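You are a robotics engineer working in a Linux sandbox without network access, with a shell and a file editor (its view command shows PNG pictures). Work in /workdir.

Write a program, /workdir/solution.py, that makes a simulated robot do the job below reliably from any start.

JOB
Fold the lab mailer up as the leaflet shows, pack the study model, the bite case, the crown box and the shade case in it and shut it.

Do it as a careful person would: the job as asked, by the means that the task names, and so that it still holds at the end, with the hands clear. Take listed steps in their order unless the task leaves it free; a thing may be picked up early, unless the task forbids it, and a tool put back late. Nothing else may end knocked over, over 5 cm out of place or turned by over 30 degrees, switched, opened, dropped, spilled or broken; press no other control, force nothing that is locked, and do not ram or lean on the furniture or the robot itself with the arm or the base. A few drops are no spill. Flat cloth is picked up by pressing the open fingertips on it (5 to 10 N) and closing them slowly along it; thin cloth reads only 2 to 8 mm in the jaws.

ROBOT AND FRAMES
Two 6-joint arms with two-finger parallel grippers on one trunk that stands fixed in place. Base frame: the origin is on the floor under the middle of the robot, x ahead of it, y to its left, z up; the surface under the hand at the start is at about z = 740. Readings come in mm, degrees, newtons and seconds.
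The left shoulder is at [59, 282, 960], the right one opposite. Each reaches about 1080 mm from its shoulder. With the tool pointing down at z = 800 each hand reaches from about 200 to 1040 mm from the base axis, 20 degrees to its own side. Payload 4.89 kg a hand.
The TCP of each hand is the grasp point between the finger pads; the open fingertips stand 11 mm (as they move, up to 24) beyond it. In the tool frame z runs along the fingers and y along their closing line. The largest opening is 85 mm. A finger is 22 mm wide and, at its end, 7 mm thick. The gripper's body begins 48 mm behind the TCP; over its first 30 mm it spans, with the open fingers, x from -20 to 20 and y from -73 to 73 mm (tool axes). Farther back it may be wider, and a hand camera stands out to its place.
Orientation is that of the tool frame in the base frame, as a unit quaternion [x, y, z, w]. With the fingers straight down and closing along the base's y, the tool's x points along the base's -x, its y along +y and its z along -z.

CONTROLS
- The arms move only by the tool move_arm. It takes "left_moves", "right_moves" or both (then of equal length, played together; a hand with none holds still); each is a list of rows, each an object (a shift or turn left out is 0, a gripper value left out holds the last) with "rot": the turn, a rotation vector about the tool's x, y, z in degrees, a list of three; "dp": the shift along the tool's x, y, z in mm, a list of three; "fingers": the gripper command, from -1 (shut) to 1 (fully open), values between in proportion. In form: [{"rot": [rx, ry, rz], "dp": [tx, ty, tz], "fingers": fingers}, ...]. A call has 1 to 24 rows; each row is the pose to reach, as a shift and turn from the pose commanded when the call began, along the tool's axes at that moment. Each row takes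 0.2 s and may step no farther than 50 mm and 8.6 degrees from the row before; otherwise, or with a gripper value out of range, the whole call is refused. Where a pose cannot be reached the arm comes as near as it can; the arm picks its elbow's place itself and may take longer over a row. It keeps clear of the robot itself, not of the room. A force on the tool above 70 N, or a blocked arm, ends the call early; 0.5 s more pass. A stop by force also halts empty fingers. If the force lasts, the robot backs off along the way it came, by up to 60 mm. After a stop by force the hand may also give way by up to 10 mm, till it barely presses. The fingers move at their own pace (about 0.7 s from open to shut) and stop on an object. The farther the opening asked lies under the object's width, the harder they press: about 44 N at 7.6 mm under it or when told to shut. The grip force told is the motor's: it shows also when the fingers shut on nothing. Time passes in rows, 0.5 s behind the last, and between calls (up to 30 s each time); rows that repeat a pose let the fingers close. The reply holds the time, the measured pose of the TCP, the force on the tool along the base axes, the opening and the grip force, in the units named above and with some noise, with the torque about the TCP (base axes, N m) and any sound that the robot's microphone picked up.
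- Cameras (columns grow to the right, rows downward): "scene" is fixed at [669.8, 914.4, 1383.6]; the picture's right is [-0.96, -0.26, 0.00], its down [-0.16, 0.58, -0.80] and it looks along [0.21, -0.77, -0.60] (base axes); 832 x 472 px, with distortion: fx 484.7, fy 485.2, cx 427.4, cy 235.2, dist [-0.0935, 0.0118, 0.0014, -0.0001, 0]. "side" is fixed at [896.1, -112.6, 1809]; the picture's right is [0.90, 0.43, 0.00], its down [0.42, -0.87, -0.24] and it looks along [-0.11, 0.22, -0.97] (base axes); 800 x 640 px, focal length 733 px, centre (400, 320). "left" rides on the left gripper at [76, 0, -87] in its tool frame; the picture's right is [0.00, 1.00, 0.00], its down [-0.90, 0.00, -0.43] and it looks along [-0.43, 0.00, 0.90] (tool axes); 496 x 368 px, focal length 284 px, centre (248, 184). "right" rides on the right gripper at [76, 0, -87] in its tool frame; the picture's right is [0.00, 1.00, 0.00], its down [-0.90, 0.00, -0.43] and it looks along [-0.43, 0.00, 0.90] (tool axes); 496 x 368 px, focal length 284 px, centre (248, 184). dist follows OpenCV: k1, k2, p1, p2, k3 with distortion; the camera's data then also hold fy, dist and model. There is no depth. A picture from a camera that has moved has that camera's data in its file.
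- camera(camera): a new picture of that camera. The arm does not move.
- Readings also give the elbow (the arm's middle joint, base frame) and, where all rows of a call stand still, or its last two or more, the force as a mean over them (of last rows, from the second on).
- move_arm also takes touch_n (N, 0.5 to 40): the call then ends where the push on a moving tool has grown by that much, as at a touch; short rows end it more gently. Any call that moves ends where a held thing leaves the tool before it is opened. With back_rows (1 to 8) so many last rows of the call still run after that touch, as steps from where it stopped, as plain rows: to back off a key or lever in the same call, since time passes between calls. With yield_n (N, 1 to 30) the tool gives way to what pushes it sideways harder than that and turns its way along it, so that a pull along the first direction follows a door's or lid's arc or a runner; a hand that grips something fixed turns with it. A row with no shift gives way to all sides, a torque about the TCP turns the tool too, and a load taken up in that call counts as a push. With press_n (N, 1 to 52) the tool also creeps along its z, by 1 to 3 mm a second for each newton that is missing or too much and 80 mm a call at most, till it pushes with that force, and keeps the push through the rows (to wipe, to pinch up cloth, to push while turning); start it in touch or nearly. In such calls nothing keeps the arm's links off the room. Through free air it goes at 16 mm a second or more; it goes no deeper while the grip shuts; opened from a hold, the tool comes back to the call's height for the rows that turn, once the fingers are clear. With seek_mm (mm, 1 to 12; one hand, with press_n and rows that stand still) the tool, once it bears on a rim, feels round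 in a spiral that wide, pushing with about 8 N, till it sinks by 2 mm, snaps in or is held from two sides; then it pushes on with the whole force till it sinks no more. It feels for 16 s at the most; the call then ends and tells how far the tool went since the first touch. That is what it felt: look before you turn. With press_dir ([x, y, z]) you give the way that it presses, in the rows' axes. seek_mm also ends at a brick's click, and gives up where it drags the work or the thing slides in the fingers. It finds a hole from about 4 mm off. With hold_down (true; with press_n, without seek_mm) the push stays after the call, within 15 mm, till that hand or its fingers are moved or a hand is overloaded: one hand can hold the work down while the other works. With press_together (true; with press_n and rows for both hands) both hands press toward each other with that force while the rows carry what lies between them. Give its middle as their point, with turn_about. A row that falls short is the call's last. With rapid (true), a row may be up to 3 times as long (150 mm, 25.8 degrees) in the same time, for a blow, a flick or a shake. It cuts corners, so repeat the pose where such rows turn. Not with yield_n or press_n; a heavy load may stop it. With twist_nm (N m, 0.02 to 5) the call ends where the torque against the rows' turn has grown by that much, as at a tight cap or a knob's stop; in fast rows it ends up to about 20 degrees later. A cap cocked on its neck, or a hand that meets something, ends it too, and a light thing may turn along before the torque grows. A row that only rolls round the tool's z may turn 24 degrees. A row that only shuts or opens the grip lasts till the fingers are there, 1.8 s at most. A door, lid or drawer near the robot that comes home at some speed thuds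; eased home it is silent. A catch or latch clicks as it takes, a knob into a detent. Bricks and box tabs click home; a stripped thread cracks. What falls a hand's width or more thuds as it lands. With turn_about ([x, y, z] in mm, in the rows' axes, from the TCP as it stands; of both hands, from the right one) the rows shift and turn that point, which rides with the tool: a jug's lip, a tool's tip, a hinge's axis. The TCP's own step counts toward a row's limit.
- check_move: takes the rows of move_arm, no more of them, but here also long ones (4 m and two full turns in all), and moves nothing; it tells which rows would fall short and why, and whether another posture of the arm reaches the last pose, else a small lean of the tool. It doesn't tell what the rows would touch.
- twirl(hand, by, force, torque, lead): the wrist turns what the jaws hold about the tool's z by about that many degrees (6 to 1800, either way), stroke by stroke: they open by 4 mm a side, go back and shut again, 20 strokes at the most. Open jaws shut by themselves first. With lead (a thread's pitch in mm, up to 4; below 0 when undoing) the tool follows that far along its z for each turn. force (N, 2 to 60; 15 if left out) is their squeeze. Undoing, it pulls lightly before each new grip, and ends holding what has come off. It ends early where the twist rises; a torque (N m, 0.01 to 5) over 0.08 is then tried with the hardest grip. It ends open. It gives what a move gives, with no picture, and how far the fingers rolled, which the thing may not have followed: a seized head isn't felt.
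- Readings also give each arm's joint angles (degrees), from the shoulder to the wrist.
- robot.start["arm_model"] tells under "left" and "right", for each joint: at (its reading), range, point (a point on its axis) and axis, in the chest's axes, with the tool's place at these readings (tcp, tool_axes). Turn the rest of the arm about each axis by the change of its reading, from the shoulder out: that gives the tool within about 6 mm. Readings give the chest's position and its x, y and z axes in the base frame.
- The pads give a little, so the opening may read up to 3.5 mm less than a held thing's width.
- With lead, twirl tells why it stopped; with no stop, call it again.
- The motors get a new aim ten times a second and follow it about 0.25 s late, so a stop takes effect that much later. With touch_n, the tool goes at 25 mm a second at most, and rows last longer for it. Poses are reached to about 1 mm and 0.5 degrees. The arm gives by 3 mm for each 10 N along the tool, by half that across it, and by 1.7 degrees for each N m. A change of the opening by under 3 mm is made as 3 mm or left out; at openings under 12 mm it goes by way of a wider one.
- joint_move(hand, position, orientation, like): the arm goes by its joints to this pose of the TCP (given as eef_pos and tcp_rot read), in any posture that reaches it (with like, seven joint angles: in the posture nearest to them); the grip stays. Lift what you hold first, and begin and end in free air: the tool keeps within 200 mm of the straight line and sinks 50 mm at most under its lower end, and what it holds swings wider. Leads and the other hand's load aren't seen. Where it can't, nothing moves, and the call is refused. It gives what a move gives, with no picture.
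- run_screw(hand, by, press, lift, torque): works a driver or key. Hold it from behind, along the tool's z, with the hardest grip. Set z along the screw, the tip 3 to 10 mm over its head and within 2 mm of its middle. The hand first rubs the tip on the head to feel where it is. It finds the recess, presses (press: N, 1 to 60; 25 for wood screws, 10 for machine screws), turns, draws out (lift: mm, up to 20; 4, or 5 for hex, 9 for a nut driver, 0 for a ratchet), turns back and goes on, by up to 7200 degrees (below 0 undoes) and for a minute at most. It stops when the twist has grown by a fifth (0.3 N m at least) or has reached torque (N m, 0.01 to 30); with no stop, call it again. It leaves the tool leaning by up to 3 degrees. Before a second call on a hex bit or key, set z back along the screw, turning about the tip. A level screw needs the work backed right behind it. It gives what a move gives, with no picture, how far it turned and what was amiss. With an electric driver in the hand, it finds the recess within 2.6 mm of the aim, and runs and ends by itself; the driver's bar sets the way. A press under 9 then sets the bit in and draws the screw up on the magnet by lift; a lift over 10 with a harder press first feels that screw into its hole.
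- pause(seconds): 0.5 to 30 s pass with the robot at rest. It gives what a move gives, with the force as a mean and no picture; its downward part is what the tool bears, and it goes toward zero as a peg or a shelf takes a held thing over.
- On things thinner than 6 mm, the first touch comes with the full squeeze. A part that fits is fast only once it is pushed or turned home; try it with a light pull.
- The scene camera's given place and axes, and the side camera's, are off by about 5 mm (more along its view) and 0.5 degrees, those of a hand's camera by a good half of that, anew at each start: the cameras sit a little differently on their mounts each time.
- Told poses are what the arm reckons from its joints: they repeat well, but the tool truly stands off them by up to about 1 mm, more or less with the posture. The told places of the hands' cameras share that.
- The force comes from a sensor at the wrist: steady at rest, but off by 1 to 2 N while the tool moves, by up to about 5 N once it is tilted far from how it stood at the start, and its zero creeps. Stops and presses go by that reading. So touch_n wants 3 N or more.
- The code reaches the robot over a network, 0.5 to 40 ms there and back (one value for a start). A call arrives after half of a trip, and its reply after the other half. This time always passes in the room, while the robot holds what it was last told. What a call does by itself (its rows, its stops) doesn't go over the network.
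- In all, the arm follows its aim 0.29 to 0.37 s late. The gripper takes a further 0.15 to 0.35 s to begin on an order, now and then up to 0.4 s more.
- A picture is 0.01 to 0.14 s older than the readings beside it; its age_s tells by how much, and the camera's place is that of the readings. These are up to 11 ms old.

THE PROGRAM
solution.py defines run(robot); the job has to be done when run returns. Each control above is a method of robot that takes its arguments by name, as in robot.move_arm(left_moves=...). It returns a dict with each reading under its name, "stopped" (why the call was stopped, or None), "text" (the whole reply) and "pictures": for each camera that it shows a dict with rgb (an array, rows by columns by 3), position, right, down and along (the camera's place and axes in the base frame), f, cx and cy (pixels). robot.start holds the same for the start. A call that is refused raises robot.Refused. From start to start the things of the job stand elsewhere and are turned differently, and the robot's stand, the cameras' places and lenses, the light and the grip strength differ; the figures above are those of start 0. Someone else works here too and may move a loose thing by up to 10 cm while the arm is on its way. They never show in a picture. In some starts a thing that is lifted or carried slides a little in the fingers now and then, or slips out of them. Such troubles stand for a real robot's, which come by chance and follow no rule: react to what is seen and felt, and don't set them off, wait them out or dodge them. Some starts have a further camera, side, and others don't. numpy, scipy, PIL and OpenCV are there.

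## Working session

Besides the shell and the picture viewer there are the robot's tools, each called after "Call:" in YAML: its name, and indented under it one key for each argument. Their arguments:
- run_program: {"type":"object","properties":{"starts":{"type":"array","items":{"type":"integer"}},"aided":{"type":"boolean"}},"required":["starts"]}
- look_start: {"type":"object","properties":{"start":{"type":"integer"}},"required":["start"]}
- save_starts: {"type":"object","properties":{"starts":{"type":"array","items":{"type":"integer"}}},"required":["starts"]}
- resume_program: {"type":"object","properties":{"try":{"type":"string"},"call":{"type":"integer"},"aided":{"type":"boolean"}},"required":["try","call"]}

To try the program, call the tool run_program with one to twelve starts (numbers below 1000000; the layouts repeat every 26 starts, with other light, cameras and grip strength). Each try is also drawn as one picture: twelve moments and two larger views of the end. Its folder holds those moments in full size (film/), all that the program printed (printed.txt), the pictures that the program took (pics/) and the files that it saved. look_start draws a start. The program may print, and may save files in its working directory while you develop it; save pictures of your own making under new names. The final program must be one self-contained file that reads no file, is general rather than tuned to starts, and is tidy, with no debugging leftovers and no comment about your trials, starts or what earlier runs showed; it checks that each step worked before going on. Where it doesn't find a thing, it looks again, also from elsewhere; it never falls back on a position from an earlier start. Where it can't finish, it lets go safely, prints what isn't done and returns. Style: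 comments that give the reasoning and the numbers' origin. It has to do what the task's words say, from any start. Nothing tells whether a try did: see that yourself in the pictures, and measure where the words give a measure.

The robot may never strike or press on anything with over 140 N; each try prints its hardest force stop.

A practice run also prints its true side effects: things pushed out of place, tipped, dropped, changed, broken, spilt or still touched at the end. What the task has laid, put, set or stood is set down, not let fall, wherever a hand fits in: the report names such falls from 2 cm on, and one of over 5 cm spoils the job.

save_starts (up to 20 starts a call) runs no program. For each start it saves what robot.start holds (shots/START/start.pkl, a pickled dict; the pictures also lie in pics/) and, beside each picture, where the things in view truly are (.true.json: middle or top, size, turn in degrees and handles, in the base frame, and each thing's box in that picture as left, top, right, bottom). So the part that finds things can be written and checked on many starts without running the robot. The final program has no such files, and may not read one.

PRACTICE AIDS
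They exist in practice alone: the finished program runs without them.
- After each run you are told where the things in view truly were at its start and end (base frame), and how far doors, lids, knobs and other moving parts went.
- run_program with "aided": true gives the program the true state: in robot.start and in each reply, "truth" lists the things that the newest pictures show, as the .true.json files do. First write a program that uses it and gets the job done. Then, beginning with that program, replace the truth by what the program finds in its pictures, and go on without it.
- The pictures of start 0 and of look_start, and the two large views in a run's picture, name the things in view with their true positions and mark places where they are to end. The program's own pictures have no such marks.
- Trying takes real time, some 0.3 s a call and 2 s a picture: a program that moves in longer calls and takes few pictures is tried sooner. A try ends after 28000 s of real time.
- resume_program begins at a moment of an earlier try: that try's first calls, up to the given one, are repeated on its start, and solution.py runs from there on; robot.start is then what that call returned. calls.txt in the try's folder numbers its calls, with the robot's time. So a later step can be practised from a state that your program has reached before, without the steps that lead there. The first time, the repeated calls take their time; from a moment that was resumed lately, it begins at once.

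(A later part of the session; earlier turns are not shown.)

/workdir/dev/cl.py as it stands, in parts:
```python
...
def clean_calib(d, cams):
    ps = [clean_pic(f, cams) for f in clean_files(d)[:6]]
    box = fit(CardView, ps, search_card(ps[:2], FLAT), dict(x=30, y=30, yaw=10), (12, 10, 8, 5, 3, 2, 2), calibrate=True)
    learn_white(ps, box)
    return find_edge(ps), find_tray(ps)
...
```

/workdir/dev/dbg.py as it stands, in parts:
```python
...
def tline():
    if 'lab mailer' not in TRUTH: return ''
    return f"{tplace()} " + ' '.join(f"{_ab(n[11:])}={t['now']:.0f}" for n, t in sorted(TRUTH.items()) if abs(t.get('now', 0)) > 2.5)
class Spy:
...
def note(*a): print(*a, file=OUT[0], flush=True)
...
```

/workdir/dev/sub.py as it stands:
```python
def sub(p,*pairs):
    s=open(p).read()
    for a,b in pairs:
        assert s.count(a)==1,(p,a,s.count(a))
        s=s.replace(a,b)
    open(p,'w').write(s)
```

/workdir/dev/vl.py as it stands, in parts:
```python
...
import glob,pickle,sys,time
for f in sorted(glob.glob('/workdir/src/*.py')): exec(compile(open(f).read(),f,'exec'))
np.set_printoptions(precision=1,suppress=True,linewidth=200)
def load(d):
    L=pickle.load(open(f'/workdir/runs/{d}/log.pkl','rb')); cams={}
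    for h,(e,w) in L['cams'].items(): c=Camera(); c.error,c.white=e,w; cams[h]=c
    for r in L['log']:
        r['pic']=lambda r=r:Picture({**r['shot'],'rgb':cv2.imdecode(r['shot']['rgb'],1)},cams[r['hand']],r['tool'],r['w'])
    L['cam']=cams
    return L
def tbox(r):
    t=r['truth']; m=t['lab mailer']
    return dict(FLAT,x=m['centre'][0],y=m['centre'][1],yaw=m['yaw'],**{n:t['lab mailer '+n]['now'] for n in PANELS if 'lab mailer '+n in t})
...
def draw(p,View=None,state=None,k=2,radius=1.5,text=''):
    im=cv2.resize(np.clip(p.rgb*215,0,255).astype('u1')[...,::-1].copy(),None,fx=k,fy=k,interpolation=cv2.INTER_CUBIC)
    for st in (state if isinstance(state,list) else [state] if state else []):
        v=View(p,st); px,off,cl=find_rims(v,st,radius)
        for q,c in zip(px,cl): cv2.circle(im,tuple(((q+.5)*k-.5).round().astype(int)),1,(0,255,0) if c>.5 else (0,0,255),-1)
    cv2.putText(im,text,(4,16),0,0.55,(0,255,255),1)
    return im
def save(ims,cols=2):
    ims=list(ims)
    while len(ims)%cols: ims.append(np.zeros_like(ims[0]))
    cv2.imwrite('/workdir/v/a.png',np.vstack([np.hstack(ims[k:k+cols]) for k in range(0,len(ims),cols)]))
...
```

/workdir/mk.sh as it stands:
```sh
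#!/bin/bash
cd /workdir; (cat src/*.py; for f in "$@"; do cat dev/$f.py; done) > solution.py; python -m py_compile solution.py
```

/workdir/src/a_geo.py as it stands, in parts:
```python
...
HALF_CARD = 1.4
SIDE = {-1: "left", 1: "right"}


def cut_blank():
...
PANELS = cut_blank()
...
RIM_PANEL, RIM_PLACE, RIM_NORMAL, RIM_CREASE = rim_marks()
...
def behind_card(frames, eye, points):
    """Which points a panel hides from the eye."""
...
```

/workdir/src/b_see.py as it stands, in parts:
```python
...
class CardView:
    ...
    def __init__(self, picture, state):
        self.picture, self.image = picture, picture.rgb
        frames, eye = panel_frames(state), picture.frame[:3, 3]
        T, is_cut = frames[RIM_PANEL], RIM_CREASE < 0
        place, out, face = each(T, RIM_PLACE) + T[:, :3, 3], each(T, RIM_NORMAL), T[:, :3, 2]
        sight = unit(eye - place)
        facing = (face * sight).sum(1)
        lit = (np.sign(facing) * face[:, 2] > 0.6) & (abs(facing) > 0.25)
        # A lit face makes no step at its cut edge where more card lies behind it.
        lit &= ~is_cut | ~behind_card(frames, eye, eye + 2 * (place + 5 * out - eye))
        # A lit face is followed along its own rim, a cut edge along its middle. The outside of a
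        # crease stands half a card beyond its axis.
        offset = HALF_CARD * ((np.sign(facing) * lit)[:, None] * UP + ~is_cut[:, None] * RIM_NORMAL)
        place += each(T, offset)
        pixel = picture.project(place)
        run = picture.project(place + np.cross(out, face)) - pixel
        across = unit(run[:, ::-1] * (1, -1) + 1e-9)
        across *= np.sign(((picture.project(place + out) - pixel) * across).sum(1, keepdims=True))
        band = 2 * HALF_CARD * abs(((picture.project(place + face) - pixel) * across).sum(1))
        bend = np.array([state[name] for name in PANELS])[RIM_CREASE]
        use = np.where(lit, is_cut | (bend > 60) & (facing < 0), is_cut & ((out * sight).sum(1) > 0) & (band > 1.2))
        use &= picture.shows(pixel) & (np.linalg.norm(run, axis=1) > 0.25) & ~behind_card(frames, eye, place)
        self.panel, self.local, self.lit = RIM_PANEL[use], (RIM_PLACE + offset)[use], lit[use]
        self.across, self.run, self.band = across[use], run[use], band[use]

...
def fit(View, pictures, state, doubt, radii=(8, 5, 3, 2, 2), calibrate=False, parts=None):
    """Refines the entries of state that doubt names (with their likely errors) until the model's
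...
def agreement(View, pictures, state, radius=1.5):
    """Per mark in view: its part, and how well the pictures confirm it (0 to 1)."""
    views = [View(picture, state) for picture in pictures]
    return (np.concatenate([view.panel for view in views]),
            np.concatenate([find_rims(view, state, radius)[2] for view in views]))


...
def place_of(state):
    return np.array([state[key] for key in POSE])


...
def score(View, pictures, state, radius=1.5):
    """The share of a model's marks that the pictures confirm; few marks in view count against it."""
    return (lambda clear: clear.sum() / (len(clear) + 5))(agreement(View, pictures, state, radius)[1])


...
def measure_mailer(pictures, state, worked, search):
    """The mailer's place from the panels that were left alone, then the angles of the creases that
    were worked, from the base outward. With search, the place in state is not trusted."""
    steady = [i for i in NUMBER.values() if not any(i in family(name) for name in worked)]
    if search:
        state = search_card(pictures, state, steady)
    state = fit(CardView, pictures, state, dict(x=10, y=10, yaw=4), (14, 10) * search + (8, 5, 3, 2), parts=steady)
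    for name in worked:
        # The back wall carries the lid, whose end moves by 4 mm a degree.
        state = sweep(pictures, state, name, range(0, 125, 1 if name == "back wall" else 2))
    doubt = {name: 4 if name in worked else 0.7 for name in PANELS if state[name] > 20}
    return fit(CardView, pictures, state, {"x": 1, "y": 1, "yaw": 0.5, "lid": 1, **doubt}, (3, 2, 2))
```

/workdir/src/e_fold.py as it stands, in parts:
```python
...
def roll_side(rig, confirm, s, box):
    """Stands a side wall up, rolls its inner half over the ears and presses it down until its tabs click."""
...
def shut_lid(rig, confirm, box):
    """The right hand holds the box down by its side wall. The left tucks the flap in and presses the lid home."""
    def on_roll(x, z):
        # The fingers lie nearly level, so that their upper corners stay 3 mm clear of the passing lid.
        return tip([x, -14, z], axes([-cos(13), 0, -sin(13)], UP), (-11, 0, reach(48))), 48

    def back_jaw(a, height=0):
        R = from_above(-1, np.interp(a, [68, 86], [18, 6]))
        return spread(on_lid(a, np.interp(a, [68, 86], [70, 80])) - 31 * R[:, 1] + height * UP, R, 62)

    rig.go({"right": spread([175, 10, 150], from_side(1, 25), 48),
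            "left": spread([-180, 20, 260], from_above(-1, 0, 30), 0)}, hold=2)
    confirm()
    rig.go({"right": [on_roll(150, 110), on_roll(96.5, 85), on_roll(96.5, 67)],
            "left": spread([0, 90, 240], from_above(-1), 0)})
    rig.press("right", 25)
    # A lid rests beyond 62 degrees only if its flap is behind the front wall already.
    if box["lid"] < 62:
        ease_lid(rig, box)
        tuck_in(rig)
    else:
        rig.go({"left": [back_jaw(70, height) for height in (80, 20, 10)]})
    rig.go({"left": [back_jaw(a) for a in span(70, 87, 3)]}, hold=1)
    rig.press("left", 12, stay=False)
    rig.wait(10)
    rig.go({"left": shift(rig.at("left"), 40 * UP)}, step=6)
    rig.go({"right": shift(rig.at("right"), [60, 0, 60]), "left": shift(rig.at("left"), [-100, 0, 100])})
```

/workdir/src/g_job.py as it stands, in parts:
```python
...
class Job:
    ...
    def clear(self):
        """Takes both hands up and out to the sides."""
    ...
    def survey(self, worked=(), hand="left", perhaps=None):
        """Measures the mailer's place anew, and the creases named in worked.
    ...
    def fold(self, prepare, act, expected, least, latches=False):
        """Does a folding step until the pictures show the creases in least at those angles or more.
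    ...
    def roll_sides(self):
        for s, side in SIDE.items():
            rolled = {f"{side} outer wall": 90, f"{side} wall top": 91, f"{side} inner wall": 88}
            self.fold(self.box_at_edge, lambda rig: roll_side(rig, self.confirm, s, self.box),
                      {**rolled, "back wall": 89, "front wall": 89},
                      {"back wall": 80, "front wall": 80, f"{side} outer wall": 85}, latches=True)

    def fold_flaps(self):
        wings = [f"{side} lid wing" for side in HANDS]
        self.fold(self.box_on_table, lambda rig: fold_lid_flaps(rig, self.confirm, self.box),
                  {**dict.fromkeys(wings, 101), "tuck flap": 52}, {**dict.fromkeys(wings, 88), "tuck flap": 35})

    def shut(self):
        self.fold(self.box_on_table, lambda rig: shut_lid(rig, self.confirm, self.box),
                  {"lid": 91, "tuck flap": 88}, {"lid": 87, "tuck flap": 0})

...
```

View /workdir/v/a.png

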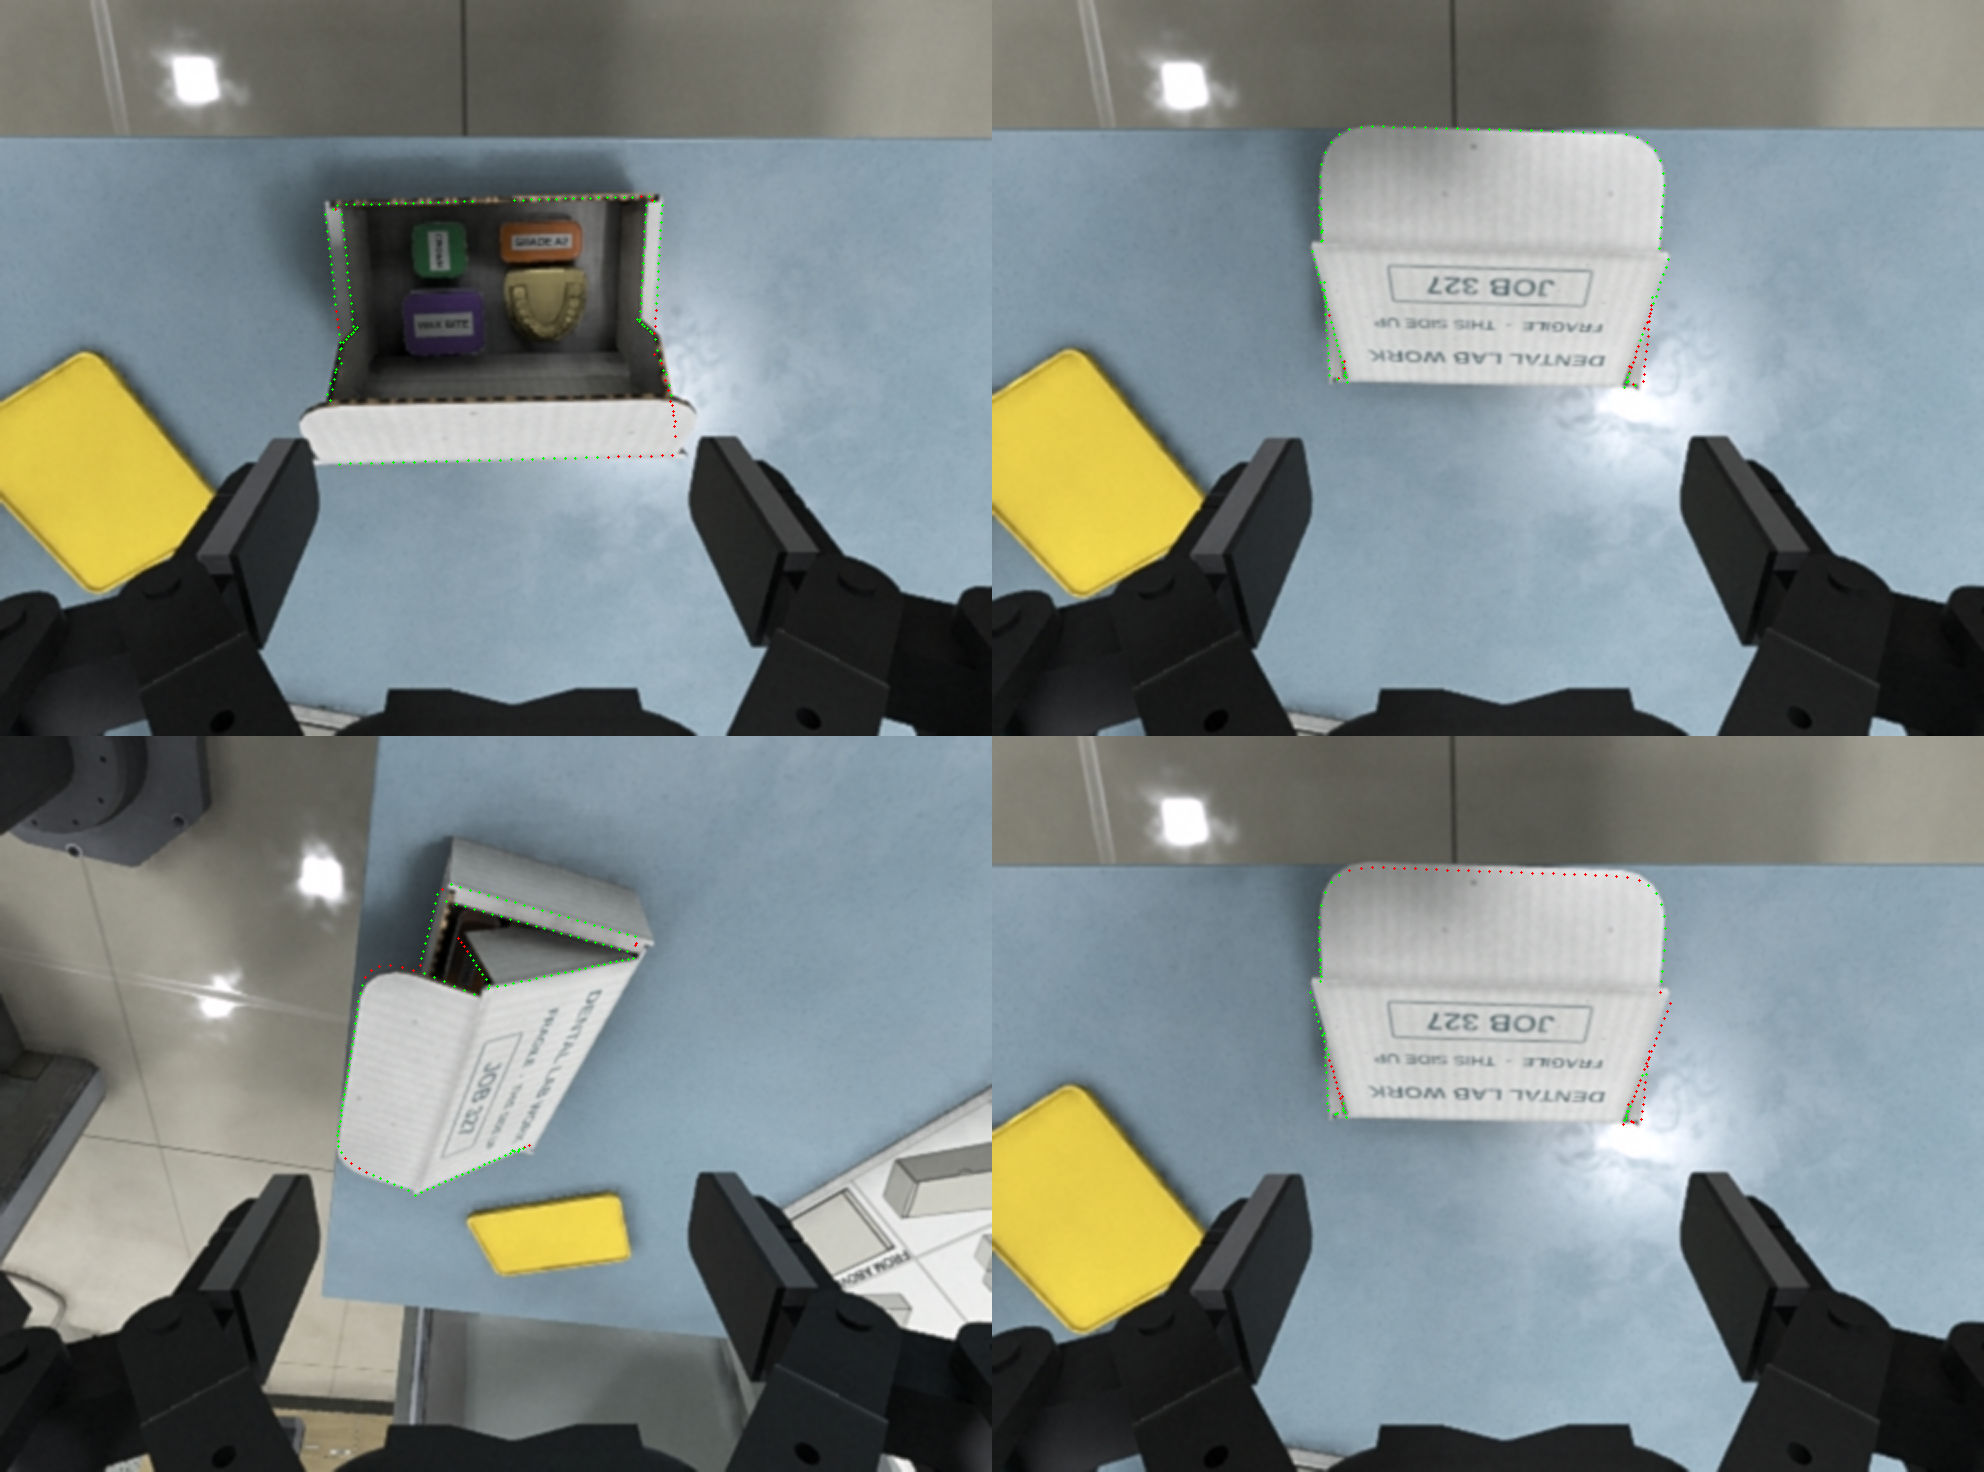

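```bash
cd /workdir && cat > /tmp/q3.py <<'EOF'
import os
exec(open('/workdir/dev/vl.py').read())
ds=sorted(os.path.basename(d) for d in glob.glob('/workdir/runs/04[237]_start*'))
K=['back wall','front wall','lid','tuck flap','left outer wall','right outer wall']
for d in ds:
    L=load(d); out=d[-3:]
    for i,r in enumerate(L['log']):
        if r['tag']=='survey' and 'tuck flap' in r['worked']:
            p=r['pic'](); b=measure_mailer([p],r['box'],r['worked'],False)
            out+=f" in {np.array([r['box'][k] for k in K])} out {np.array([b[k] for k in K[:4]])} {place_of(b)} q={score(CardView,[p],b):.2f}"
            if r['truth']: t=tbox(r); out+=f" T {place_of(t)} {np.array([t[k] for k in K[:4]])}"
            c=[x['pic']() for x in L['log'][i+1:i+3]]; n=fit(CardView,c,b,dict(x=10,y=10),(12,8,5)); out+=f" conf {(place_of(n)-place_of(b))[:2]} {score(CardView,c,n,4):.2f}"
        if r['tag']=='survey' and r['worked']==['lid']:
            p=r['pic'](); e=measure_mailer([p],{**b,'lid':91,'tuck flap':88},['lid','tuck flap'],False)
            out+=f" end {e['lid']:.0f} {e['tuck flap']:.0f} {score(CardView,[p],e):.2f}"
    print(out,flush=True)
EOF
python /tmp/q3.py
```

```text
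102 in [89.5 88.8  1.1 52.  88.7 90.4] out [89.5 88.9  1.1 50.7] [713.3 174.9 -89.5] q=0.92 T [713. 176. -90.] [89.9 89.7 -0.7 52.9] conf [ 0.7 -0. ] 0.87 end 92 49 0.85
103 in [89.  89.6  1.7 52.  88.5 90.4] out [89.3 90.   1.8 50.5] [667.8 175.1 -89.4] q=0.85 T [666. 176. -90.] [89.9 90.1 -0.6 52.4] conf [-1.7 -0.2] 0.86 end 94 43 0.86
104 in [89.2 88.9  1.5 52.  88.7 90. ] out [89.3 89.   1.5 50. ] [664.8 174.8 -89.6] q=0.90 T [663. 175. -90.] [89.9 89.7 -0.5 52.2] conf [-0.4 -0.1] 0.89 end 92 48 0.86
106 in [89.  89.1  1.6 52.  88.9 90.1] out [89.  89.2  1.6 51.9] [665.9 174.5 -89.4] q=0.91 T [665. 175. -89.] [89.9 89.9 -0.9 54.2] conf [ 0.2 -0. ] 0.88 end 93 45 0.88
107 in [ 89.   91.6   1.   52.  100.9  89.2] out [89.  91.7  1.  52.4] [665.3 171.8 -91.1] q=0.80 T [665. 171. -91.] [89.9 90.6 -0.5 53.2] conf [ 0.4 -0.8] 0.72 end 95 44 0.80
108 in [89.3 88.3  1.1 52.  88.3 89.8] out [89.5 88.4  1.2 52.8] [666.3 175.1 -89.9] q=0.87 T [665. 175. -90.] [90.  89.6 -0.6 54. ] conf [0.3 0.1] 0.88 end 97 39 0.80
109
110 in [89.7 89.4  1.6 52.  89.  90.2] out [89.5 89.4  1.4 51.7] [714.1 174.6 -90. ] q=0.88 conf [0.1 0.5] 0.88 end 93 48 0.84
111 in [89.6 88.6  1.5 52.  88.7 89.9] out [89.8 88.7  1.5 51.9] [667.  173.1 -89.2] q=0.89 conf [-0.2  0.4] 0.87 end 92 45 0.86
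112 in [90.4 88.3  0.5 52.  89.1 89.9] out [90.4 88.4  0.3 52.6] [667.7 173.5 -90.6] q=0.85 conf [-0.4  0.3] 0.82 end 93 43 0.85
113 in [89.4 88.1  1.7 52.  88.6 90.2] out [89.5 88.3  1.7 51.5] [668.6 172.6 -89.4] q=0.90 conf [-0.5 -0.1] 0.86 end 93 40 0.87
114 in [88.2 87.9  1.5 52.  88.9 96. ] out [88.3 88.1  1.4 52.7] [663.1 175.1 -88.8] q=0.80 conf [0.4 0.3] 0.78 end 93 45 0.61 end 90 77 0.91
115 in [89.7 88.6  1.6 52.  89.1 90.5] out [89.5 88.6  1.4 78.2] [670.  174.9 -89.1] q=0.79 conf [ 0.3 -0.1] 0.85 end 94 38 0.87
116 in [89.8 89.3  1.6 52.  89.1 90.3] out [89.6 89.3  1.4 50.6] [668.4 174.9 -89.6] q=0.89 conf [ 0.4 -0. ] 0.88 end 93 42 0.86
117 in [89.8 88.9  1.6 52.  87.8 90.8] out [89.8 88.9  1.5 49. ] [716.4 174.8 -89.7] q=0.88 conf [-0.1 -0.1] 0.86 end 93 45 0.83
118 in [90.1 88.1  0.9 52.  88.9 90.1] out [90.  88.1  0.9 51.1] [670.8 174.6 -89.1] q=0.86 conf [-0.1 -0.2] 0.83 end 92 42 0.86
119 in [90.2 88.1  0.6 52.  88.6 90.3] out [90.2 88.1  0.6 50. ] [717.2 174.8 -89.8] q=0.84 conf [ 0.1 -0.2] 0.83 end 93 42 0.79
120 in [89.8 89.   1.5 52.  88.2 90.3] out [89.9 88.8  1.5 50.9] [668.2 173.5 -89.7] q=0.84 conf [ 1.2 -0.6] 0.84 end 94 41 0.85
121 in [88.9 88.7  2.  52.  89.2 89.5] out [88.9 88.8  1.9 52.2] [665.  173.5 -89.5] q=0.92 conf [-0.1 -0.7] 0.93 end 94 44 0.80
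122 in [89.9 88.4  0.9 52.  89.5 89.7] out [89.9 88.4  1.  77.9] [670.6 175.2 -89.2] q=0.77 conf [1.  0.6] 0.82 end 92 40 0.87
123 in [89.1 89.2  2.3 52.  89.2 89.3] out [89.  89.3  2.  50.7] [667.  174.1 -89.2] q=0.88 conf [-0.1 -0.2] 0.89 end 92 45 0.82
124 in [89.6 88.6  1.9 52.  88.6 89.8] out [89.5 88.6  1.6 50.5] [668.1 173.2 -90.5] q=0.92 conf [ 0.6 -0.5] 0.89 end 91 45 0.87
125
126 in [89.6 88.1  1.6 52.  89.7 89.3] out [89.7 88.2  1.6 48.4] [669.6 173.9 -89. ] q=0.88 conf [-0.4  0.8] 0.86 end 93 41 0.81
127 in [89.9 88.5  0.9 52.  89.5 89.2] out [89.8 88.6  0.7 52.9] [669.6 172.7 -89.3] q=0.87 conf [ 0.1 -0.2] 0.88 end 93 41 0.81
128 in [89.5 88.2  1.7 52.  89.  89.9] out [89.6 88.3  1.6 51.7] [718.9 172.9 -89.4] q=0.90 conf [-0.3 -0.1] 0.87 end 92 43 0.85
129 in [89.2 88.5  1.9 52.  87.9 90. ] out [89.2 88.6  1.9 51.9] [668.1 174.  -89.7] q=0.88 conf [-0.1 -0.2] 0.89 end 92 45 0.87
130 in [90.2 88.1  0.9 52.  89.5 89.2] out [90.  88.2  0.6 51.8] [664.3 174.2 -89.4] q=0.87 conf [ 0.5 -0.7] 0.88 end 94 44 0.86
131 in [89.3 88.8  1.8 52.  89.4 89.5] out [89.3 88.9  1.8 80.7] [666.9 174.8 -89.4] q=0.76 conf [0.5 0.2] 0.82 end 92 46 0.82
132 in [89.9 89.4  1.3 52.  90.  89.5] out [89.8 89.4  1.2 51.8] [667.1 174.1 -89.3] q=0.88 conf [-0.6 -0.1] 0.86 end 93 45 0.85
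```

```bash
cd /workdir && cat > /tmp/q4.py <<'EOF'
import os
exec(open('/workdir/dev/vl.py').read())
ds=sorted(os.path.basename(d) for d in glob.glob('/workdir/runs/04[27]_start*'))
res=[]
for d in ds:
    L=load(d); log=L['log']
    for i,r in enumerate(log):
        if r['tag']=='survey':
            p=r['pic'](); b=measure_mailer([p],r['box'],r['worked'],False)
            res.append((d,i,'S '+','.join(r['worked'])+(' flat' if b['back wall']<20 else ''),score(CardView,[p],b),place_of(b)))
        if r['tag']=='confirm' and r['hand']=='left':
            c=[x['pic']() for x in log[i:i+2]]; n=fit(CardView,c,r['box'],dict(x=10,y=10),(12,8,5))
            res.append((d,i,'C '+str(sum(r['box'][k]>20 for k in PANELS)),score(CardView,c,n,4),place_of(n)))
pickle.dump(res,open(sys.argv[1],'wb'))
EOF
mkdir -p /tmp/old && cp src/*.py /tmp/old/ && sed 's#/workdir/dev/vl.py#/tmp/old/vl.txt#' /tmp/q4.py > /tmp/q4o.py && sed 's#/workdir/src/#/tmp/old/#' dev/vl.py > /tmp/old/vl.txt
cat > /tmp/e5.py <<'EOF'
import sys; sys.path.insert(0,'/workdir/dev')
from sub import sub
sub('/workdir/src/b_see.py',
('''        # A lit face makes no step at its cut edge where more card lies behind it.
        lit &= ~is_cut | ~behind_card(frames, eye, eye + 2 * (place + 5 * out - eye))
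''','''        # Where more card lies behind it, a lit face makes no step at a cut edge or a gentle bend.
        backed = behind_card(frames, eye, eye + 2 * (place + 5 * out - eye))
        lit &= ~(is_cut & backed)
'''),
('''        bend = np.array([state[name] for name in PANELS])[RIM_CREASE]
        use = np.where(lit, is_cut | (bend > 60) & (facing < 0), is_cut''','''        bent = np.array([state[name] for name in PANELS])[RIM_CREASE] > np.where(backed, 60, 30)
        use = np.where(lit, is_cut | bent & (facing < 0), is_cut'''),
('''    for name in worked:
        # The back wall''','''    for name in worked:
        if name == "tuck flap" and state["lid"] > TUCKED:
            continue
        # The back wall'''))
sub('/workdir/src/a_geo.py',
('''SIDE = {-1: "left", 1: "right"}
''','''SIDE = {-1: "left", 1: "right"}
TUCKED = 62  # The lid rests beyond this angle only if its tuck flap is behind the front wall.
'''))
sub('/workdir/src/e_fold.py',
('''    # A lid rests beyond 62 degrees only if its flap is behind the front wall already.
    if box["lid"] < 62:''','''    if box["lid"] <= TUCKED:'''))
sub('/workdir/src/g_job.py',
('''                  {**dict.fromkeys(wings, 101), "tuck flap": 52}, {**dict.fromkeys(wings, 88), "tuck flap": 35})''',
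'''                  {"back wall": 90, "front wall": 90, "lid": 0, **dict.fromkeys(wings, 101), "tuck flap": 52},
                  {**dict.fromkeys(wings, 88), "tuck flap": 35})'''))
EOF
python /tmp/e5.py; (python /tmp/q4o.py /tmp/o.pkl & python /tmp/q4.py /tmp/n.pkl; wait); python - <<'EOF'
import pickle,numpy as np,collections
o,n=pickle.load(open('/tmp/o.pkl','rb')),pickle.load(open('/tmp/n.pkl','rb'))
g=collections.defaultdict(list)
for a,b in zip(o,n): g[a[2]].append((a[3],b[3],abs(a[4]-b[4]).max()))
for k,v in g.items(): v=np.array(v); print(f'{k:70s} n={len(v)} old {v[:,0].min():.2f}/{v[:,0].mean():.2f} new {v[:,1].min():.2f}/{v[:,1].mean():.2f} dmax {v[:,2].max():.1f}')
EOF
sed -i "s/measure_mailer(\[p\],r\['box'\],r/measure_mailer([p],{**r['box'],'back wall':90,'front wall':90,'lid':0},r/; s/ in {np.array(\[r\['box'\]\[k\] for k in K\])}//" /tmp/q3.py; python /tmp/q3.py
```

```text
C 0                                                                    n=65 old 0.82/0.91 new 0.82/0.91 dmax 0.0
S  flat                                                                n=47 old 0.89/0.94 new 0.89/0.94 dmax 0.0
S back wall                                                            n=18 old 0.97/0.97 new 0.97/0.97 dmax 0.0
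C 1                                                                    n=18 old 0.84/0.91 new 0.84/0.91 dmax 0.0
S back wall,front wall                                                 n=18 old 0.90/0.96 new 0.90/0.96 dmax 0.0
C 2                                                                    n=36 old 0.85/0.90 new 0.85/0.90 dmax 0.0
S                                                                      n=126 old 0.71/0.81 new 0.71/0.81 dmax 0.0
S back wall,front wall,right back ear,right front ear                  n=18 old 0.94/0.97 new 0.94/0.97 dmax 0.0
C 4                                                                    n=18 old 0.90/0.94 new 0.90/0.94 dmax 0.0
S back wall,front wall,left back ear,left front ear                    n=18 old 0.94/0.97 new 0.94/0.97 dmax 0.0
C 6                                                                    n=18 old 0.96/0.97 new 0.96/0.97 dmax 0.0
S back wall,front wall,left outer wall                                 n=17 old 0.87/0.91 new 0.87/0.91 dmax 0.0
C 9                                                                    n=17 old 0.87/0.89 new 0.87/0.89 dmax 0.0
S back wall,front wall,right outer wall                                n=18 old 0.67/0.80 new 0.67/0.80 dmax 0.0
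C 12                                                                   n=37 old 0.78/0.85 new 0.78/0.85 dmax 0.0
S left lid wing,right lid wing,tuck flap                               n=17 old 0.76/0.87 new 0.81/0.88 dmax 0.2
C 15                                                                   n=16 old 0.82/0.87 new 0.82/0.88 dmax 0.2
S lid                                                                  n=17 old 0.85/0.90 new 0.85/0.90 dmax 0.0
S back wall,front wall,left outer wall,left wall top,left inner wall   n=1 old 0.84/0.84 new 0.84/0.84 dmax 0.0
C 7                                                                    n=1 old 0.72/0.72 new 0.72/0.72 dmax 0.0
C 10                                                                   n=2 old 0.67/0.71 new 0.67/0.71 dmax 0.0
C 13                                                                   n=1 old 0.72/0.72 new 0.71/0.71 dmax 0.3
102 out [89.9 89.9 -0.  51.3] [712.2 174.9 -89.4] q=0.91 T [713. 176. -90.] [89.9 89.7 -0.7 52.9] conf [ 0.9 -0. ] 0.87 end 92 88 0.91
103 out [90.4 90.4  0.4 49.7] [667.5 175.2 -89.5] q=0.85 T [666. 176. -90.] [89.9 90.1 -0.6 52.4] conf [-1.6 -0.1] 0.82 end 93 88 0.93
104 out [90.  90.   0.  50.3] [663.6 174.7 -89.5] q=0.88 T [663. 175. -90.] [89.9 89.7 -0.5 52.2] conf [0.1 0. ] 0.88 end 93 88 0.93
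106 out [89.8 90.  -0.1 52.4] [665.  174.5 -89.4] q=0.90 T [665. 175. -89.] [89.9 89.9 -0.9 54.2] conf [0.4 0. ] 0.89 end 92 88 0.94
107 out [90.3 90.1  0.3 51.1] [667.  171.7 -91. ] q=0.80 T [665. 171. -91.] [89.9 90.6 -0.5 53.2] conf [ 0.5 -0.9] 0.72 end 94 88 0.86
108 out [90.  90.  -0.  52.4] [664.6 175.1 -90. ] q=0.86 T [665. 175. -90.] [90.  89.6 -0.6 54. ] conf [0.3 0.1] 0.88 end 93 88 0.88
109
110 out [90.1 90.1  0.1 52.5] [713.3 174.5 -90. ] q=0.87 conf [0.2 0.5] 0.88 end 93 88 0.90
111 out [90.3 90.1  0.3 52.2] [665.6 173.  -89.2] q=0.88 conf [-0.1  0.4] 0.88 end 93 88 0.92
112 out [90.1 90.1  0.2 52.4] [665.9 173.5 -90.6] q=0.84 conf [-0.4  0.3] 0.82 end 94 88 0.90
113 out [90.1 90.1  0.1 52.1] [666.8 172.7 -89.4] q=0.90 conf [-0.3 -0.1] 0.86 end 93 88 0.87
114 out [89.4 89.8 -0.6 52.2] [661.3 175.2 -88.8] q=0.68 conf [1.  0.2] 0.77 end 93 88 0.70 end 90 88 0.81
115 out [89.8 89.9 -0.1 51.8] [668.6 174.7 -89.5] q=0.89 conf [0.2 0.1] 0.88 end 92 88 0.93
116 out [90.1 90.   0.2 51.4] [667.7 174.9 -89.6] q=0.88 conf [0.6 0. ] 0.89 end 92 88 0.93
117 out [90.  90.1  0.1 50.9] [715.1 175.1 -89.5] q=0.89 conf [ 0.  -0.2] 0.87 end 93 88 0.86
118 out [90. 90. -0. 52.] [668.8 174.6 -89.1] q=0.85 conf [-0.  -0.2] 0.83 end 93 88 0.92
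119 out [89.9 89.9 -0.1 51.3] [715.3 174.8 -89.8] q=0.87 conf [ 0.2 -0.2] 0.83 end 94 88 0.85
120 out [90.4 89.8  0.4 51.5] [667.3 173.4 -89.9] q=0.86 conf [ 0.8 -0.4] 0.84 end 93 88 0.92
121 out [89.9 90.  -0.1 52.5] [663.7 173.6 -89.5] q=0.93 conf [ 0.4 -0.6] 0.93 end 93 88 0.88
122 out [89.9 89.9 -0.  51.3] [669.2 175.  -89.4] q=0.89 conf [0.4 0.8] 0.86 end 93 88 0.88
123 out [90.  90.1 -0.  51.5] [666.1 174.1 -89.1] q=0.88 conf [ 0.  -0.2] 0.89 end 91 88 0.88
124 out [90.1 90.   0.1 51.2] [666.7 173.2 -90.5] q=0.90 conf [ 0.9 -0.5] 0.89 end 92 88 0.93
125
126 out [90.  90.   0.1 49.4] [667.7 173.9 -89. ] q=0.87 conf [-0.4  0.7] 0.87 end 93 88 0.87
127 out [89.9 90.  -0.1 53.3] [668.1 172.7 -89.4] q=0.88 conf [ 0.2 -0.2] 0.89 end 94 88 0.85
128 out [90.1 90.   0.1 52.3] [717.  173.  -89.3] q=0.89 conf [ 0.1 -0.3] 0.87 end 93 88 0.91
129 out [90.  90.1  0.1 52.1] [666.5 174.2 -89.6] q=0.88 conf [ 0.  -0.3] 0.90 end 92 88 0.91
130 out [89.9 90.  -0.1 52.4] [662.4 174.2 -89.5] q=0.87 conf [ 0.8 -0.7] 0.89 end 93 88 0.91
131 out [90.  90.   0.1 51.9] [665.8 174.6 -89.7] q=0.90 conf [0.1 0.4] 0.88 end 92 88 0.87
132 out [90.1 90.1  0.2 52.8] [666.4 174.1 -89.2] q=0.88 conf [-0.3 -0.1] 0.86 end 93 88 0.91
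```

```bash
cd /workdir && cat > /tmp/q5.py <<'EOF'
exec(open('/workdir/dev/vl.py').read())
n=pickle.load(open('/tmp/n.pkl','rb')); seen=set(); ims=[]
for d,i,tag,q,_ in sorted(n,key=lambda r:r[3]):
    if tag[0]!='S' or d in seen: continue
    seen.add(d); r=load(d)['log'][i]; p=r['pic'](); b=measure_mailer([p],r['box'],r['worked'],False)
    pa,cl=agreement(CardView,[p],b)
    print(d,i,tag,round(q,2),{k:round(float(b[k])) for k in b if 'wall' in k},{list(PANELS)[k]:(int((pa==k).sum()),round(float(cl[pa==k].mean()),2)) for k in set(pa)})
    ims.append(draw(p,CardView,b,k=3)[150:750,380:1130])
    if len(ims)==4: break
save(ims)
EOF
python /tmp/q5.py
```

```text
042_start107 32 S back wall,front wall,right outer wall 0.67 {'front wall': 91, 'back wall': 89, 'left outer wall': 102, 'left wall top': 0, 'left inner wall': 0, 'right outer wall': 89, 'right wall top': 91, 'right inner wall': 88} {'front wall': (34, 0.93), 'tuck flap': (25, 1.0), 'left front ear': (11, 0.31), 'left back ear': (10, 0.25), 'left lid wing': (1, 1.0), 'left inner wall': (20, 0.64), 'right front ear': (1, 0.32), 'right back ear': (7, 0.0), 'right wall top': (46, 0.68)}
047_start129 58 S  0.71 {'front wall': 89, 'back wall': 89, 'left outer wall': 88, 'left wall top': 91, 'left inner wall': 88, 'right outer wall': 90, 'right wall top': 91, 'right inner wall': 88} {'front wall': (34, 0.99), 'tuck flap': (24, 1.0), 'left front ear': (9, 0.34), 'left back ear': (18, 0.03), 'left wall top': (45, 0.61), 'right front ear': (1, 0.41), 'right back ear': (6, 0.12), 'right lid wing': (6, 1.0), 'right wall top': (45, 0.93)}
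042_start103 65 S  0.72 {'front wall': 90, 'back wall': 89, 'left outer wall': 88, 'left wall top': 91, 'left inner wall': 88, 'right outer wall': 90, 'right wall top': 91, 'right inner wall': 88} {'front wall': (34, 0.98), 'tuck flap': (24, 1.0), 'left front ear': (8, 0.2), 'left back ear': (17, 0.04), 'left wall top': (45, 0.64), 'right front ear': (1, 0.15), 'right back ear': (5, 0.0), 'right lid wing': (6, 1.0), 'right wall top': (45, 0.92)}
047_start132 44 S  0.72 {'front wall': 90, 'back wall': 90, 'left outer wall': 90, 'left wall top': 91, 'left inner wall': 88, 'right outer wall': 90, 'right wall top': 91, 'right inner wall': 88} {'front wall': (34, 0.86), 'tuck flap': (24, 1.0), 'left front ear': (1, 0.0), 'left back ear': (14, 0.04), 'left wall top': (44, 0.64), 'right front ear': (1, 0.0), 'right back ear': (6, 0.0), 'right lid wing': (6, 1.0), 'right wall top': (44, 0.94)}
```

View /workdir/v/a.png

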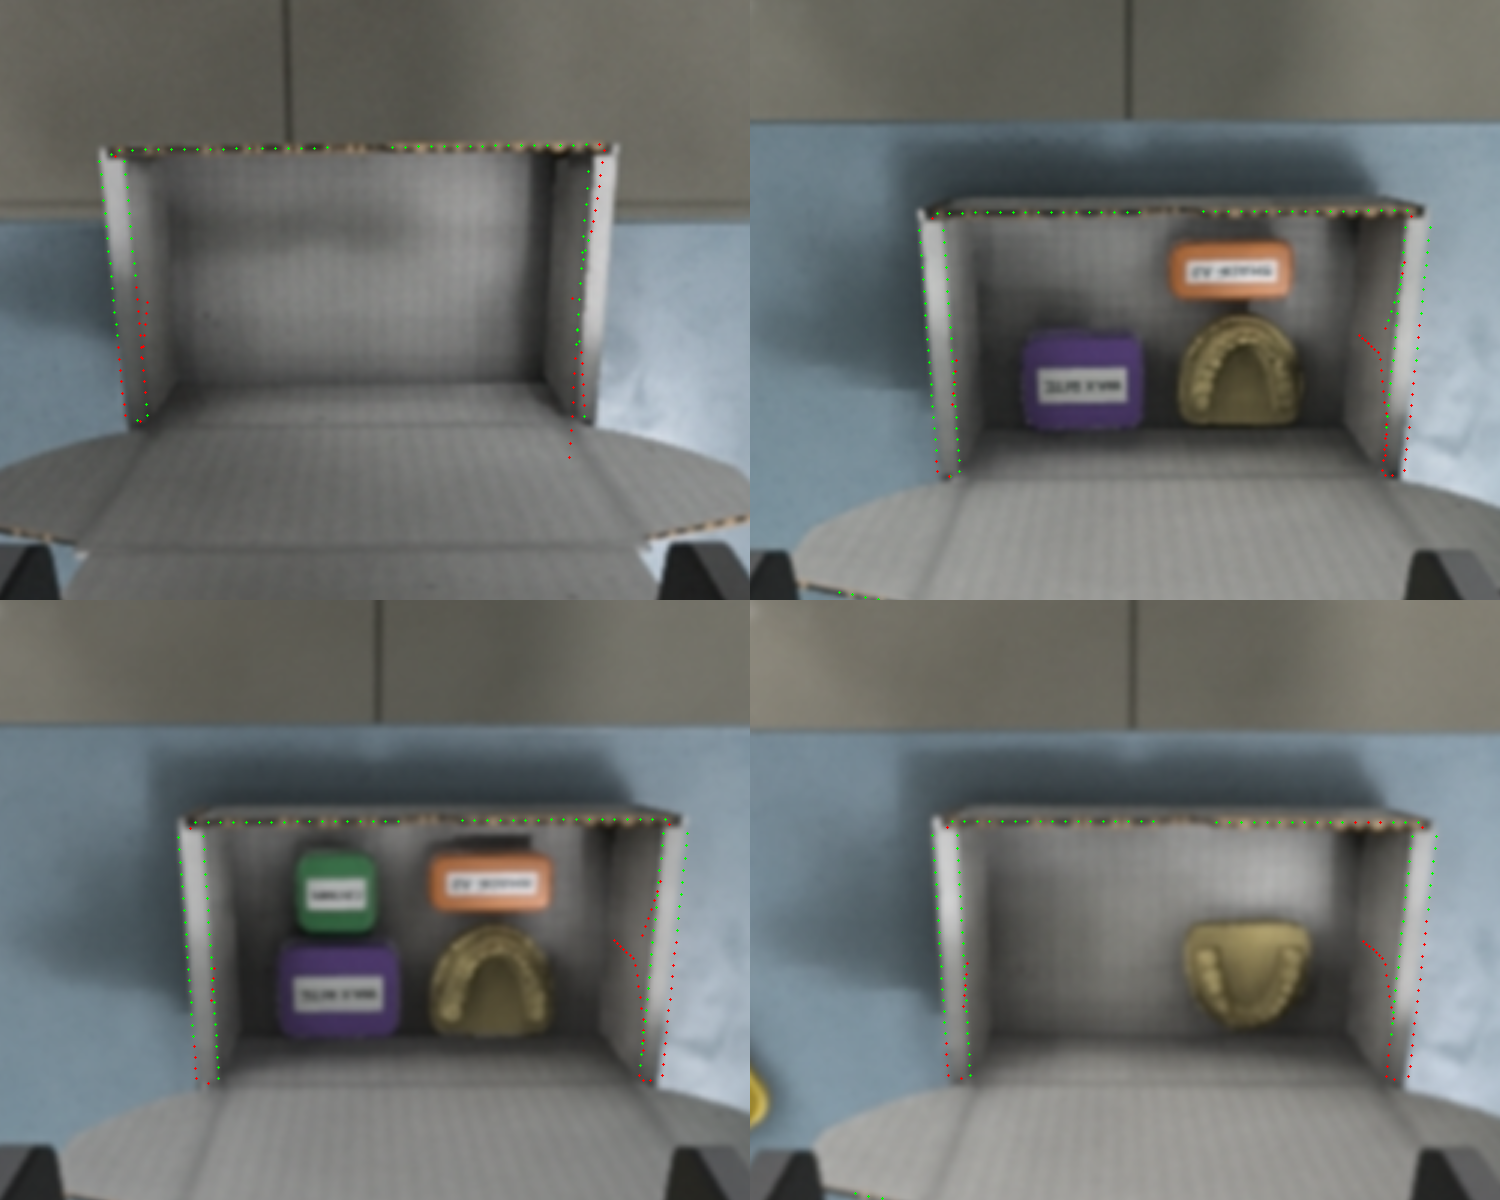

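```bash
cd /workdir && cat > /tmp/e6.py <<'EOF'
import sys; sys.path.insert(0,'/workdir/dev')
from sub import sub
sub('/workdir/src/g_job.py',
('''            rolled = {f"{side} outer wall": 90, f"{side} wall top": 91, f"{side} inner wall": 88}
            self.fold(self.box_at_edge, lambda rig: roll_side(rig, self.confirm, s, self.box),
                      {**rolled, "back wall": 89, "front wall": 89},
                      {"back wall": 80, "front wall": 80, f"{side} outer wall": 85}, latches=True)
''','''            rolled = {"back wall": 89.5, "front wall": 89.5, f"{side} back ear": 90, f"{side} front ear": 90,
                      f"{side} outer wall": 90, f"{side} wall top": 91, f"{side} inner wall": 88}
            self.fold(self.box_at_edge, lambda rig: roll_side(rig, self.confirm, s, self.box),
                      rolled, {"back wall": 80, "front wall": 80}, latches=True)
'''))
EOF
python /tmp/e6.py
cat > dev/r4.py <<'EOF'

def run(robot):
    job = Job(Spy(robot)); rig = job.rig
    job.edge, job.tray = clean_calib('048_start140', rig.cameras)
    job.box = {**MADE, 'x': 668, 'y': 175, 'yaw': -88.4, 'lid': 91, 'tuck flap': 88}
    job.survey({'lid': 87, 'tuck flap': 0})
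    job.shut(); job.clear()
    note('* end', tline())
EOF
./mk.sh dbg cl r4; (time python dev/t8.py 571) 2>&1 | tail -12 | cut -c1-260
```

```text
== survey t=424 [588.  259.8 741.6] yaw -90.1 FW=80/139 BW=76/139 lid=-0/9 LFE=100/168 LBE=97/164 LOW=85/144 LWT=-6/18 LIW=-0/11 RFE=91/161 RBE=91/162
     touch: R pad > front wall 20
Looking again: the side wall's tabs have not caught.
== survey t=487 [595.3 200.5 741.5] yaw -89.5 FW=80/139 BW=76/139 lid=-0/9 LFE=100/168 LBE=97/164 LOW=85/144 LWT=-6/18 LIW=-0/11 RFE=91/161 RBE=91/162
     touch: R pad > base 61, L pad > L inner wall 14, R driver > L inner wall 6, R coupler > L inner wall 9, L backing > L inner wall 18, L pad > L wall top 5, L pad > L outer wall 56, L backing > L outer wall 40, L coupler > L inner wall 14, L camera > front 
== survey t=487 [595.3 200.5 741.5] yaw -89.5 FW=80/139 BW=76/139 lid=-0/9 LFE=100/168 LBE=97/164 LOW=85/144 LWT=-6/18 LIW=-0/11 RFE=91/161 RBE=91/162
Giving up: the card does not stay folded. Not done: raise and roll the side walls; pack the study model; pack the bite case; pack the shade case; pack the crown box; fold the lid's wings and tuck flap; shut the lid.
== end t=488 [595.3 200.5 741.5] yaw -89.5 FW=80/139 BW=76/139 lid=-0/9 LFE=100/168 LBE=97/164 LOW=85/144 LWT=-6/18 LIW=-0/11 RFE=91/161 RBE=91/162

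real	1m29.344s
user	1m28.450s
sys	0m0.056s
```

Call:
resume_program:
  try: "048_start140"
  call: 373
  aided: true

```text
start 140: the program crashed; ended at 870 s after 39 calls; force stops 0; side effects: none; picture: runs/050_start140/film.png
truly, at the start (base frame, mm): lab mailer middle [762.0, 183.0, 741.0], turned -76.0 degrees; study model middle [806.0, -195.0, 759.0], turned 30.0 degrees; lab mailer inside top [766.0, 184.0, 743.0], turned -76.0 degrees; bite case middle [881.0, -152.0, 758.0], turned 30.0 degrees; crown box middle [765.0, -127.0, 756.0], turned 30.0 degrees; shade case middle [843.0, -87.0, 755.0], turned 30.0 degrees; lab mailer front wall middle [678.0, 162.0, 741.0], turned to 0.0 degrees (shut 90.0, open 0.0); lab mailer left front ear middle [650.0, 279.0, 741.0], turned to -0.0 degrees (shut 90.0, open 0.0); yellow job tray middle [826.0, -145.0, 745.0], turned 30.0 degrees; lab mailer left outer wall middle [731.0, 308.0, 741.0], turned to -0.0 degrees (shut 90.0, open 0.0); lab mailer right front ear middle [708.0, 46.0, 741.0], turned to -0.0 degrees (shut 90.0, open 0.0); lab mailer left wall top middle [722.0, 341.0, 741.0], turned to 0.0 degrees (shut 90.0, open 0.0); lab mailer left inner wall middle [714.0, 373.0, 741.0], turned to 0.0 degrees (shut 90.0, open 0.0); lab mailer right outer wall middle [793.0, 58.0, 741.0], turned to -0.0 degrees (shut 90.0, open 0.0); lab mailer back wall middle [847.0, 204.0, 741.0], turned to -0.0 degrees (shut 90.0, open 0.0); lab mailer left back ear middle [816.0, 320.0, 741.0], turned to 0.0 degrees (shut 90.0, open 0.0)
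truly, at the end (base frame, mm): lab mailer middle [674.0, 174.0, 742.0], turned -92.0 degrees; study model middle [691.0, 209.0, 756.0], turned 89.0 degrees; lab mailer inside top [678.0, 174.0, 743.0], turned -92.0 degrees; bite case middle [699.0, 136.0, 755.0], turned 89.0 degrees; crown box middle [649.0, 137.0, 753.0], turned -1.0 degrees; shade case middle [645.0, 207.0, 752.0], turned 89.0 degrees; lab mailer right lid wing middle [668.0, 92.0, 816.0], turned to 103.3 degrees (shut 90.0, open 0.0); lab mailer right wall top middle [671.0, 79.0, 802.0], turned to 94.9 degrees (shut 90.0, open 0.0); lab mailer tuck flap middle [612.0, 176.0, 861.0], turned to 43.5 degrees (shut 90.0, open 0.0); lab mailer right outer wall middle [671.0, 76.0, 772.0], turned to 89.6 degrees (shut 90.0, open 0.0); lab mailer right inner wall middle [671.0, 82.0, 772.0], turned to 85.1 degrees (shut 90.0, open 0.0); lab mailer lid middle [684.0, 174.0, 834.0], turned to 53.8 degrees (shut 90.0, open 0.0); lab mailer front wall middle [618.0, 176.0, 772.0], turned to 90.8 degrees (shut 90.0, open 0.0); lab mailer left lid wing middle [673.0, 257.0, 816.0], turned to 100.2 degrees (shut 90.0, open 0.0); lab mailer back wall middle [729.0, 172.0, 772.0], turned to 91.2 degrees (shut 90.0, open 0.0); yellow job tray middle [826.0, -145.0, 745.0], turned 30.0 degrees
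truly, parts that move: lab mailer front wall turns from 90 (shut) to 0 (open) degrees: 0 at the start, 0 to 91.2 on the way, 90.8 at the end; lab mailer left front ear turns from 90 (shut) to 0 (open) degrees: -0 at the start, -0 to 89.5 on the way, 89.5 at the end; lab mailer left outer wall turns from 90 (shut) to 0 (open) degrees: -0 at the start, -0 to 89.6 on the way, 89.6 at the end; lab mailer right front ear turns from 90 (shut) to 0 (open) degrees: -0 at the start, -0 to 89.5 on the way, 89.5 at the end; lab mailer left wall top turns from 90 (shut) to 0 (open) degrees: 0 at the start, 0 to 91.5 on the way, 91.4 at the end; lab mailer left inner wall turns from 90 (shut) to 0 (open) degrees: 0 at the start, 0 to 87.9 on the way, 87.9 at the end; lab mailer right outer wall turns from 90 (shut) to 0 (open) degrees: -0 at the start, -0 to 89.8 on the way, 89.6 at the end; lab mailer back wall turns from 90 (shut) to 0 (open) degrees: -0 at the start, -0 to 91.3 on the way, 91.2 at the end
Looking again: the arm stopped in row 4 (right hand): the arm was blocked (forearm on something outside); the commanded pose is now the measured one.
Looking again: the arm stopped in row 4 (right hand): the arm was blocked (forearm on something outside); the commanded pose is now the measured one.
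Traceback (most recent call last):
  File "solution.py", line 1683, in run
    job.shut(); job.clear()
    ~~~~~~~~^^
  File "solution.py", line 1510, in shut
    self.fold(self.box_on_table, lambda rig: shut_lid(rig, self.confirm, self.box),
    ~~~~~~~~~^^^^^^^^^^^^^^^^^^^^^^^^^^^^^^^^^^^^^^^^^^^^^^^^^^^^^^^^^^^^^^^^^^^^^^
  File "solution.py", line 1466, in fold
    self.survey(least, perhaps=expected)
    ~~~~~~~~~~~^^^^^^^^^^^^^^^^^^^^^^^^^
  File "solution.py", line 1643, in survey
    n = len(LOG); _survey(s, worked, hand, perhaps); p = PICS[-1]; t = tplace()
                  ~~~~~~~^^^^^^^^^^^^^^^^^^^^^^^^^^
  File "solution.py", line 1390, in survey
    raise Trouble("the mailer is nowhere to be seen as it should be")
<run_path>.Trouble: the mailer is nowhere to be seen as it should be
```

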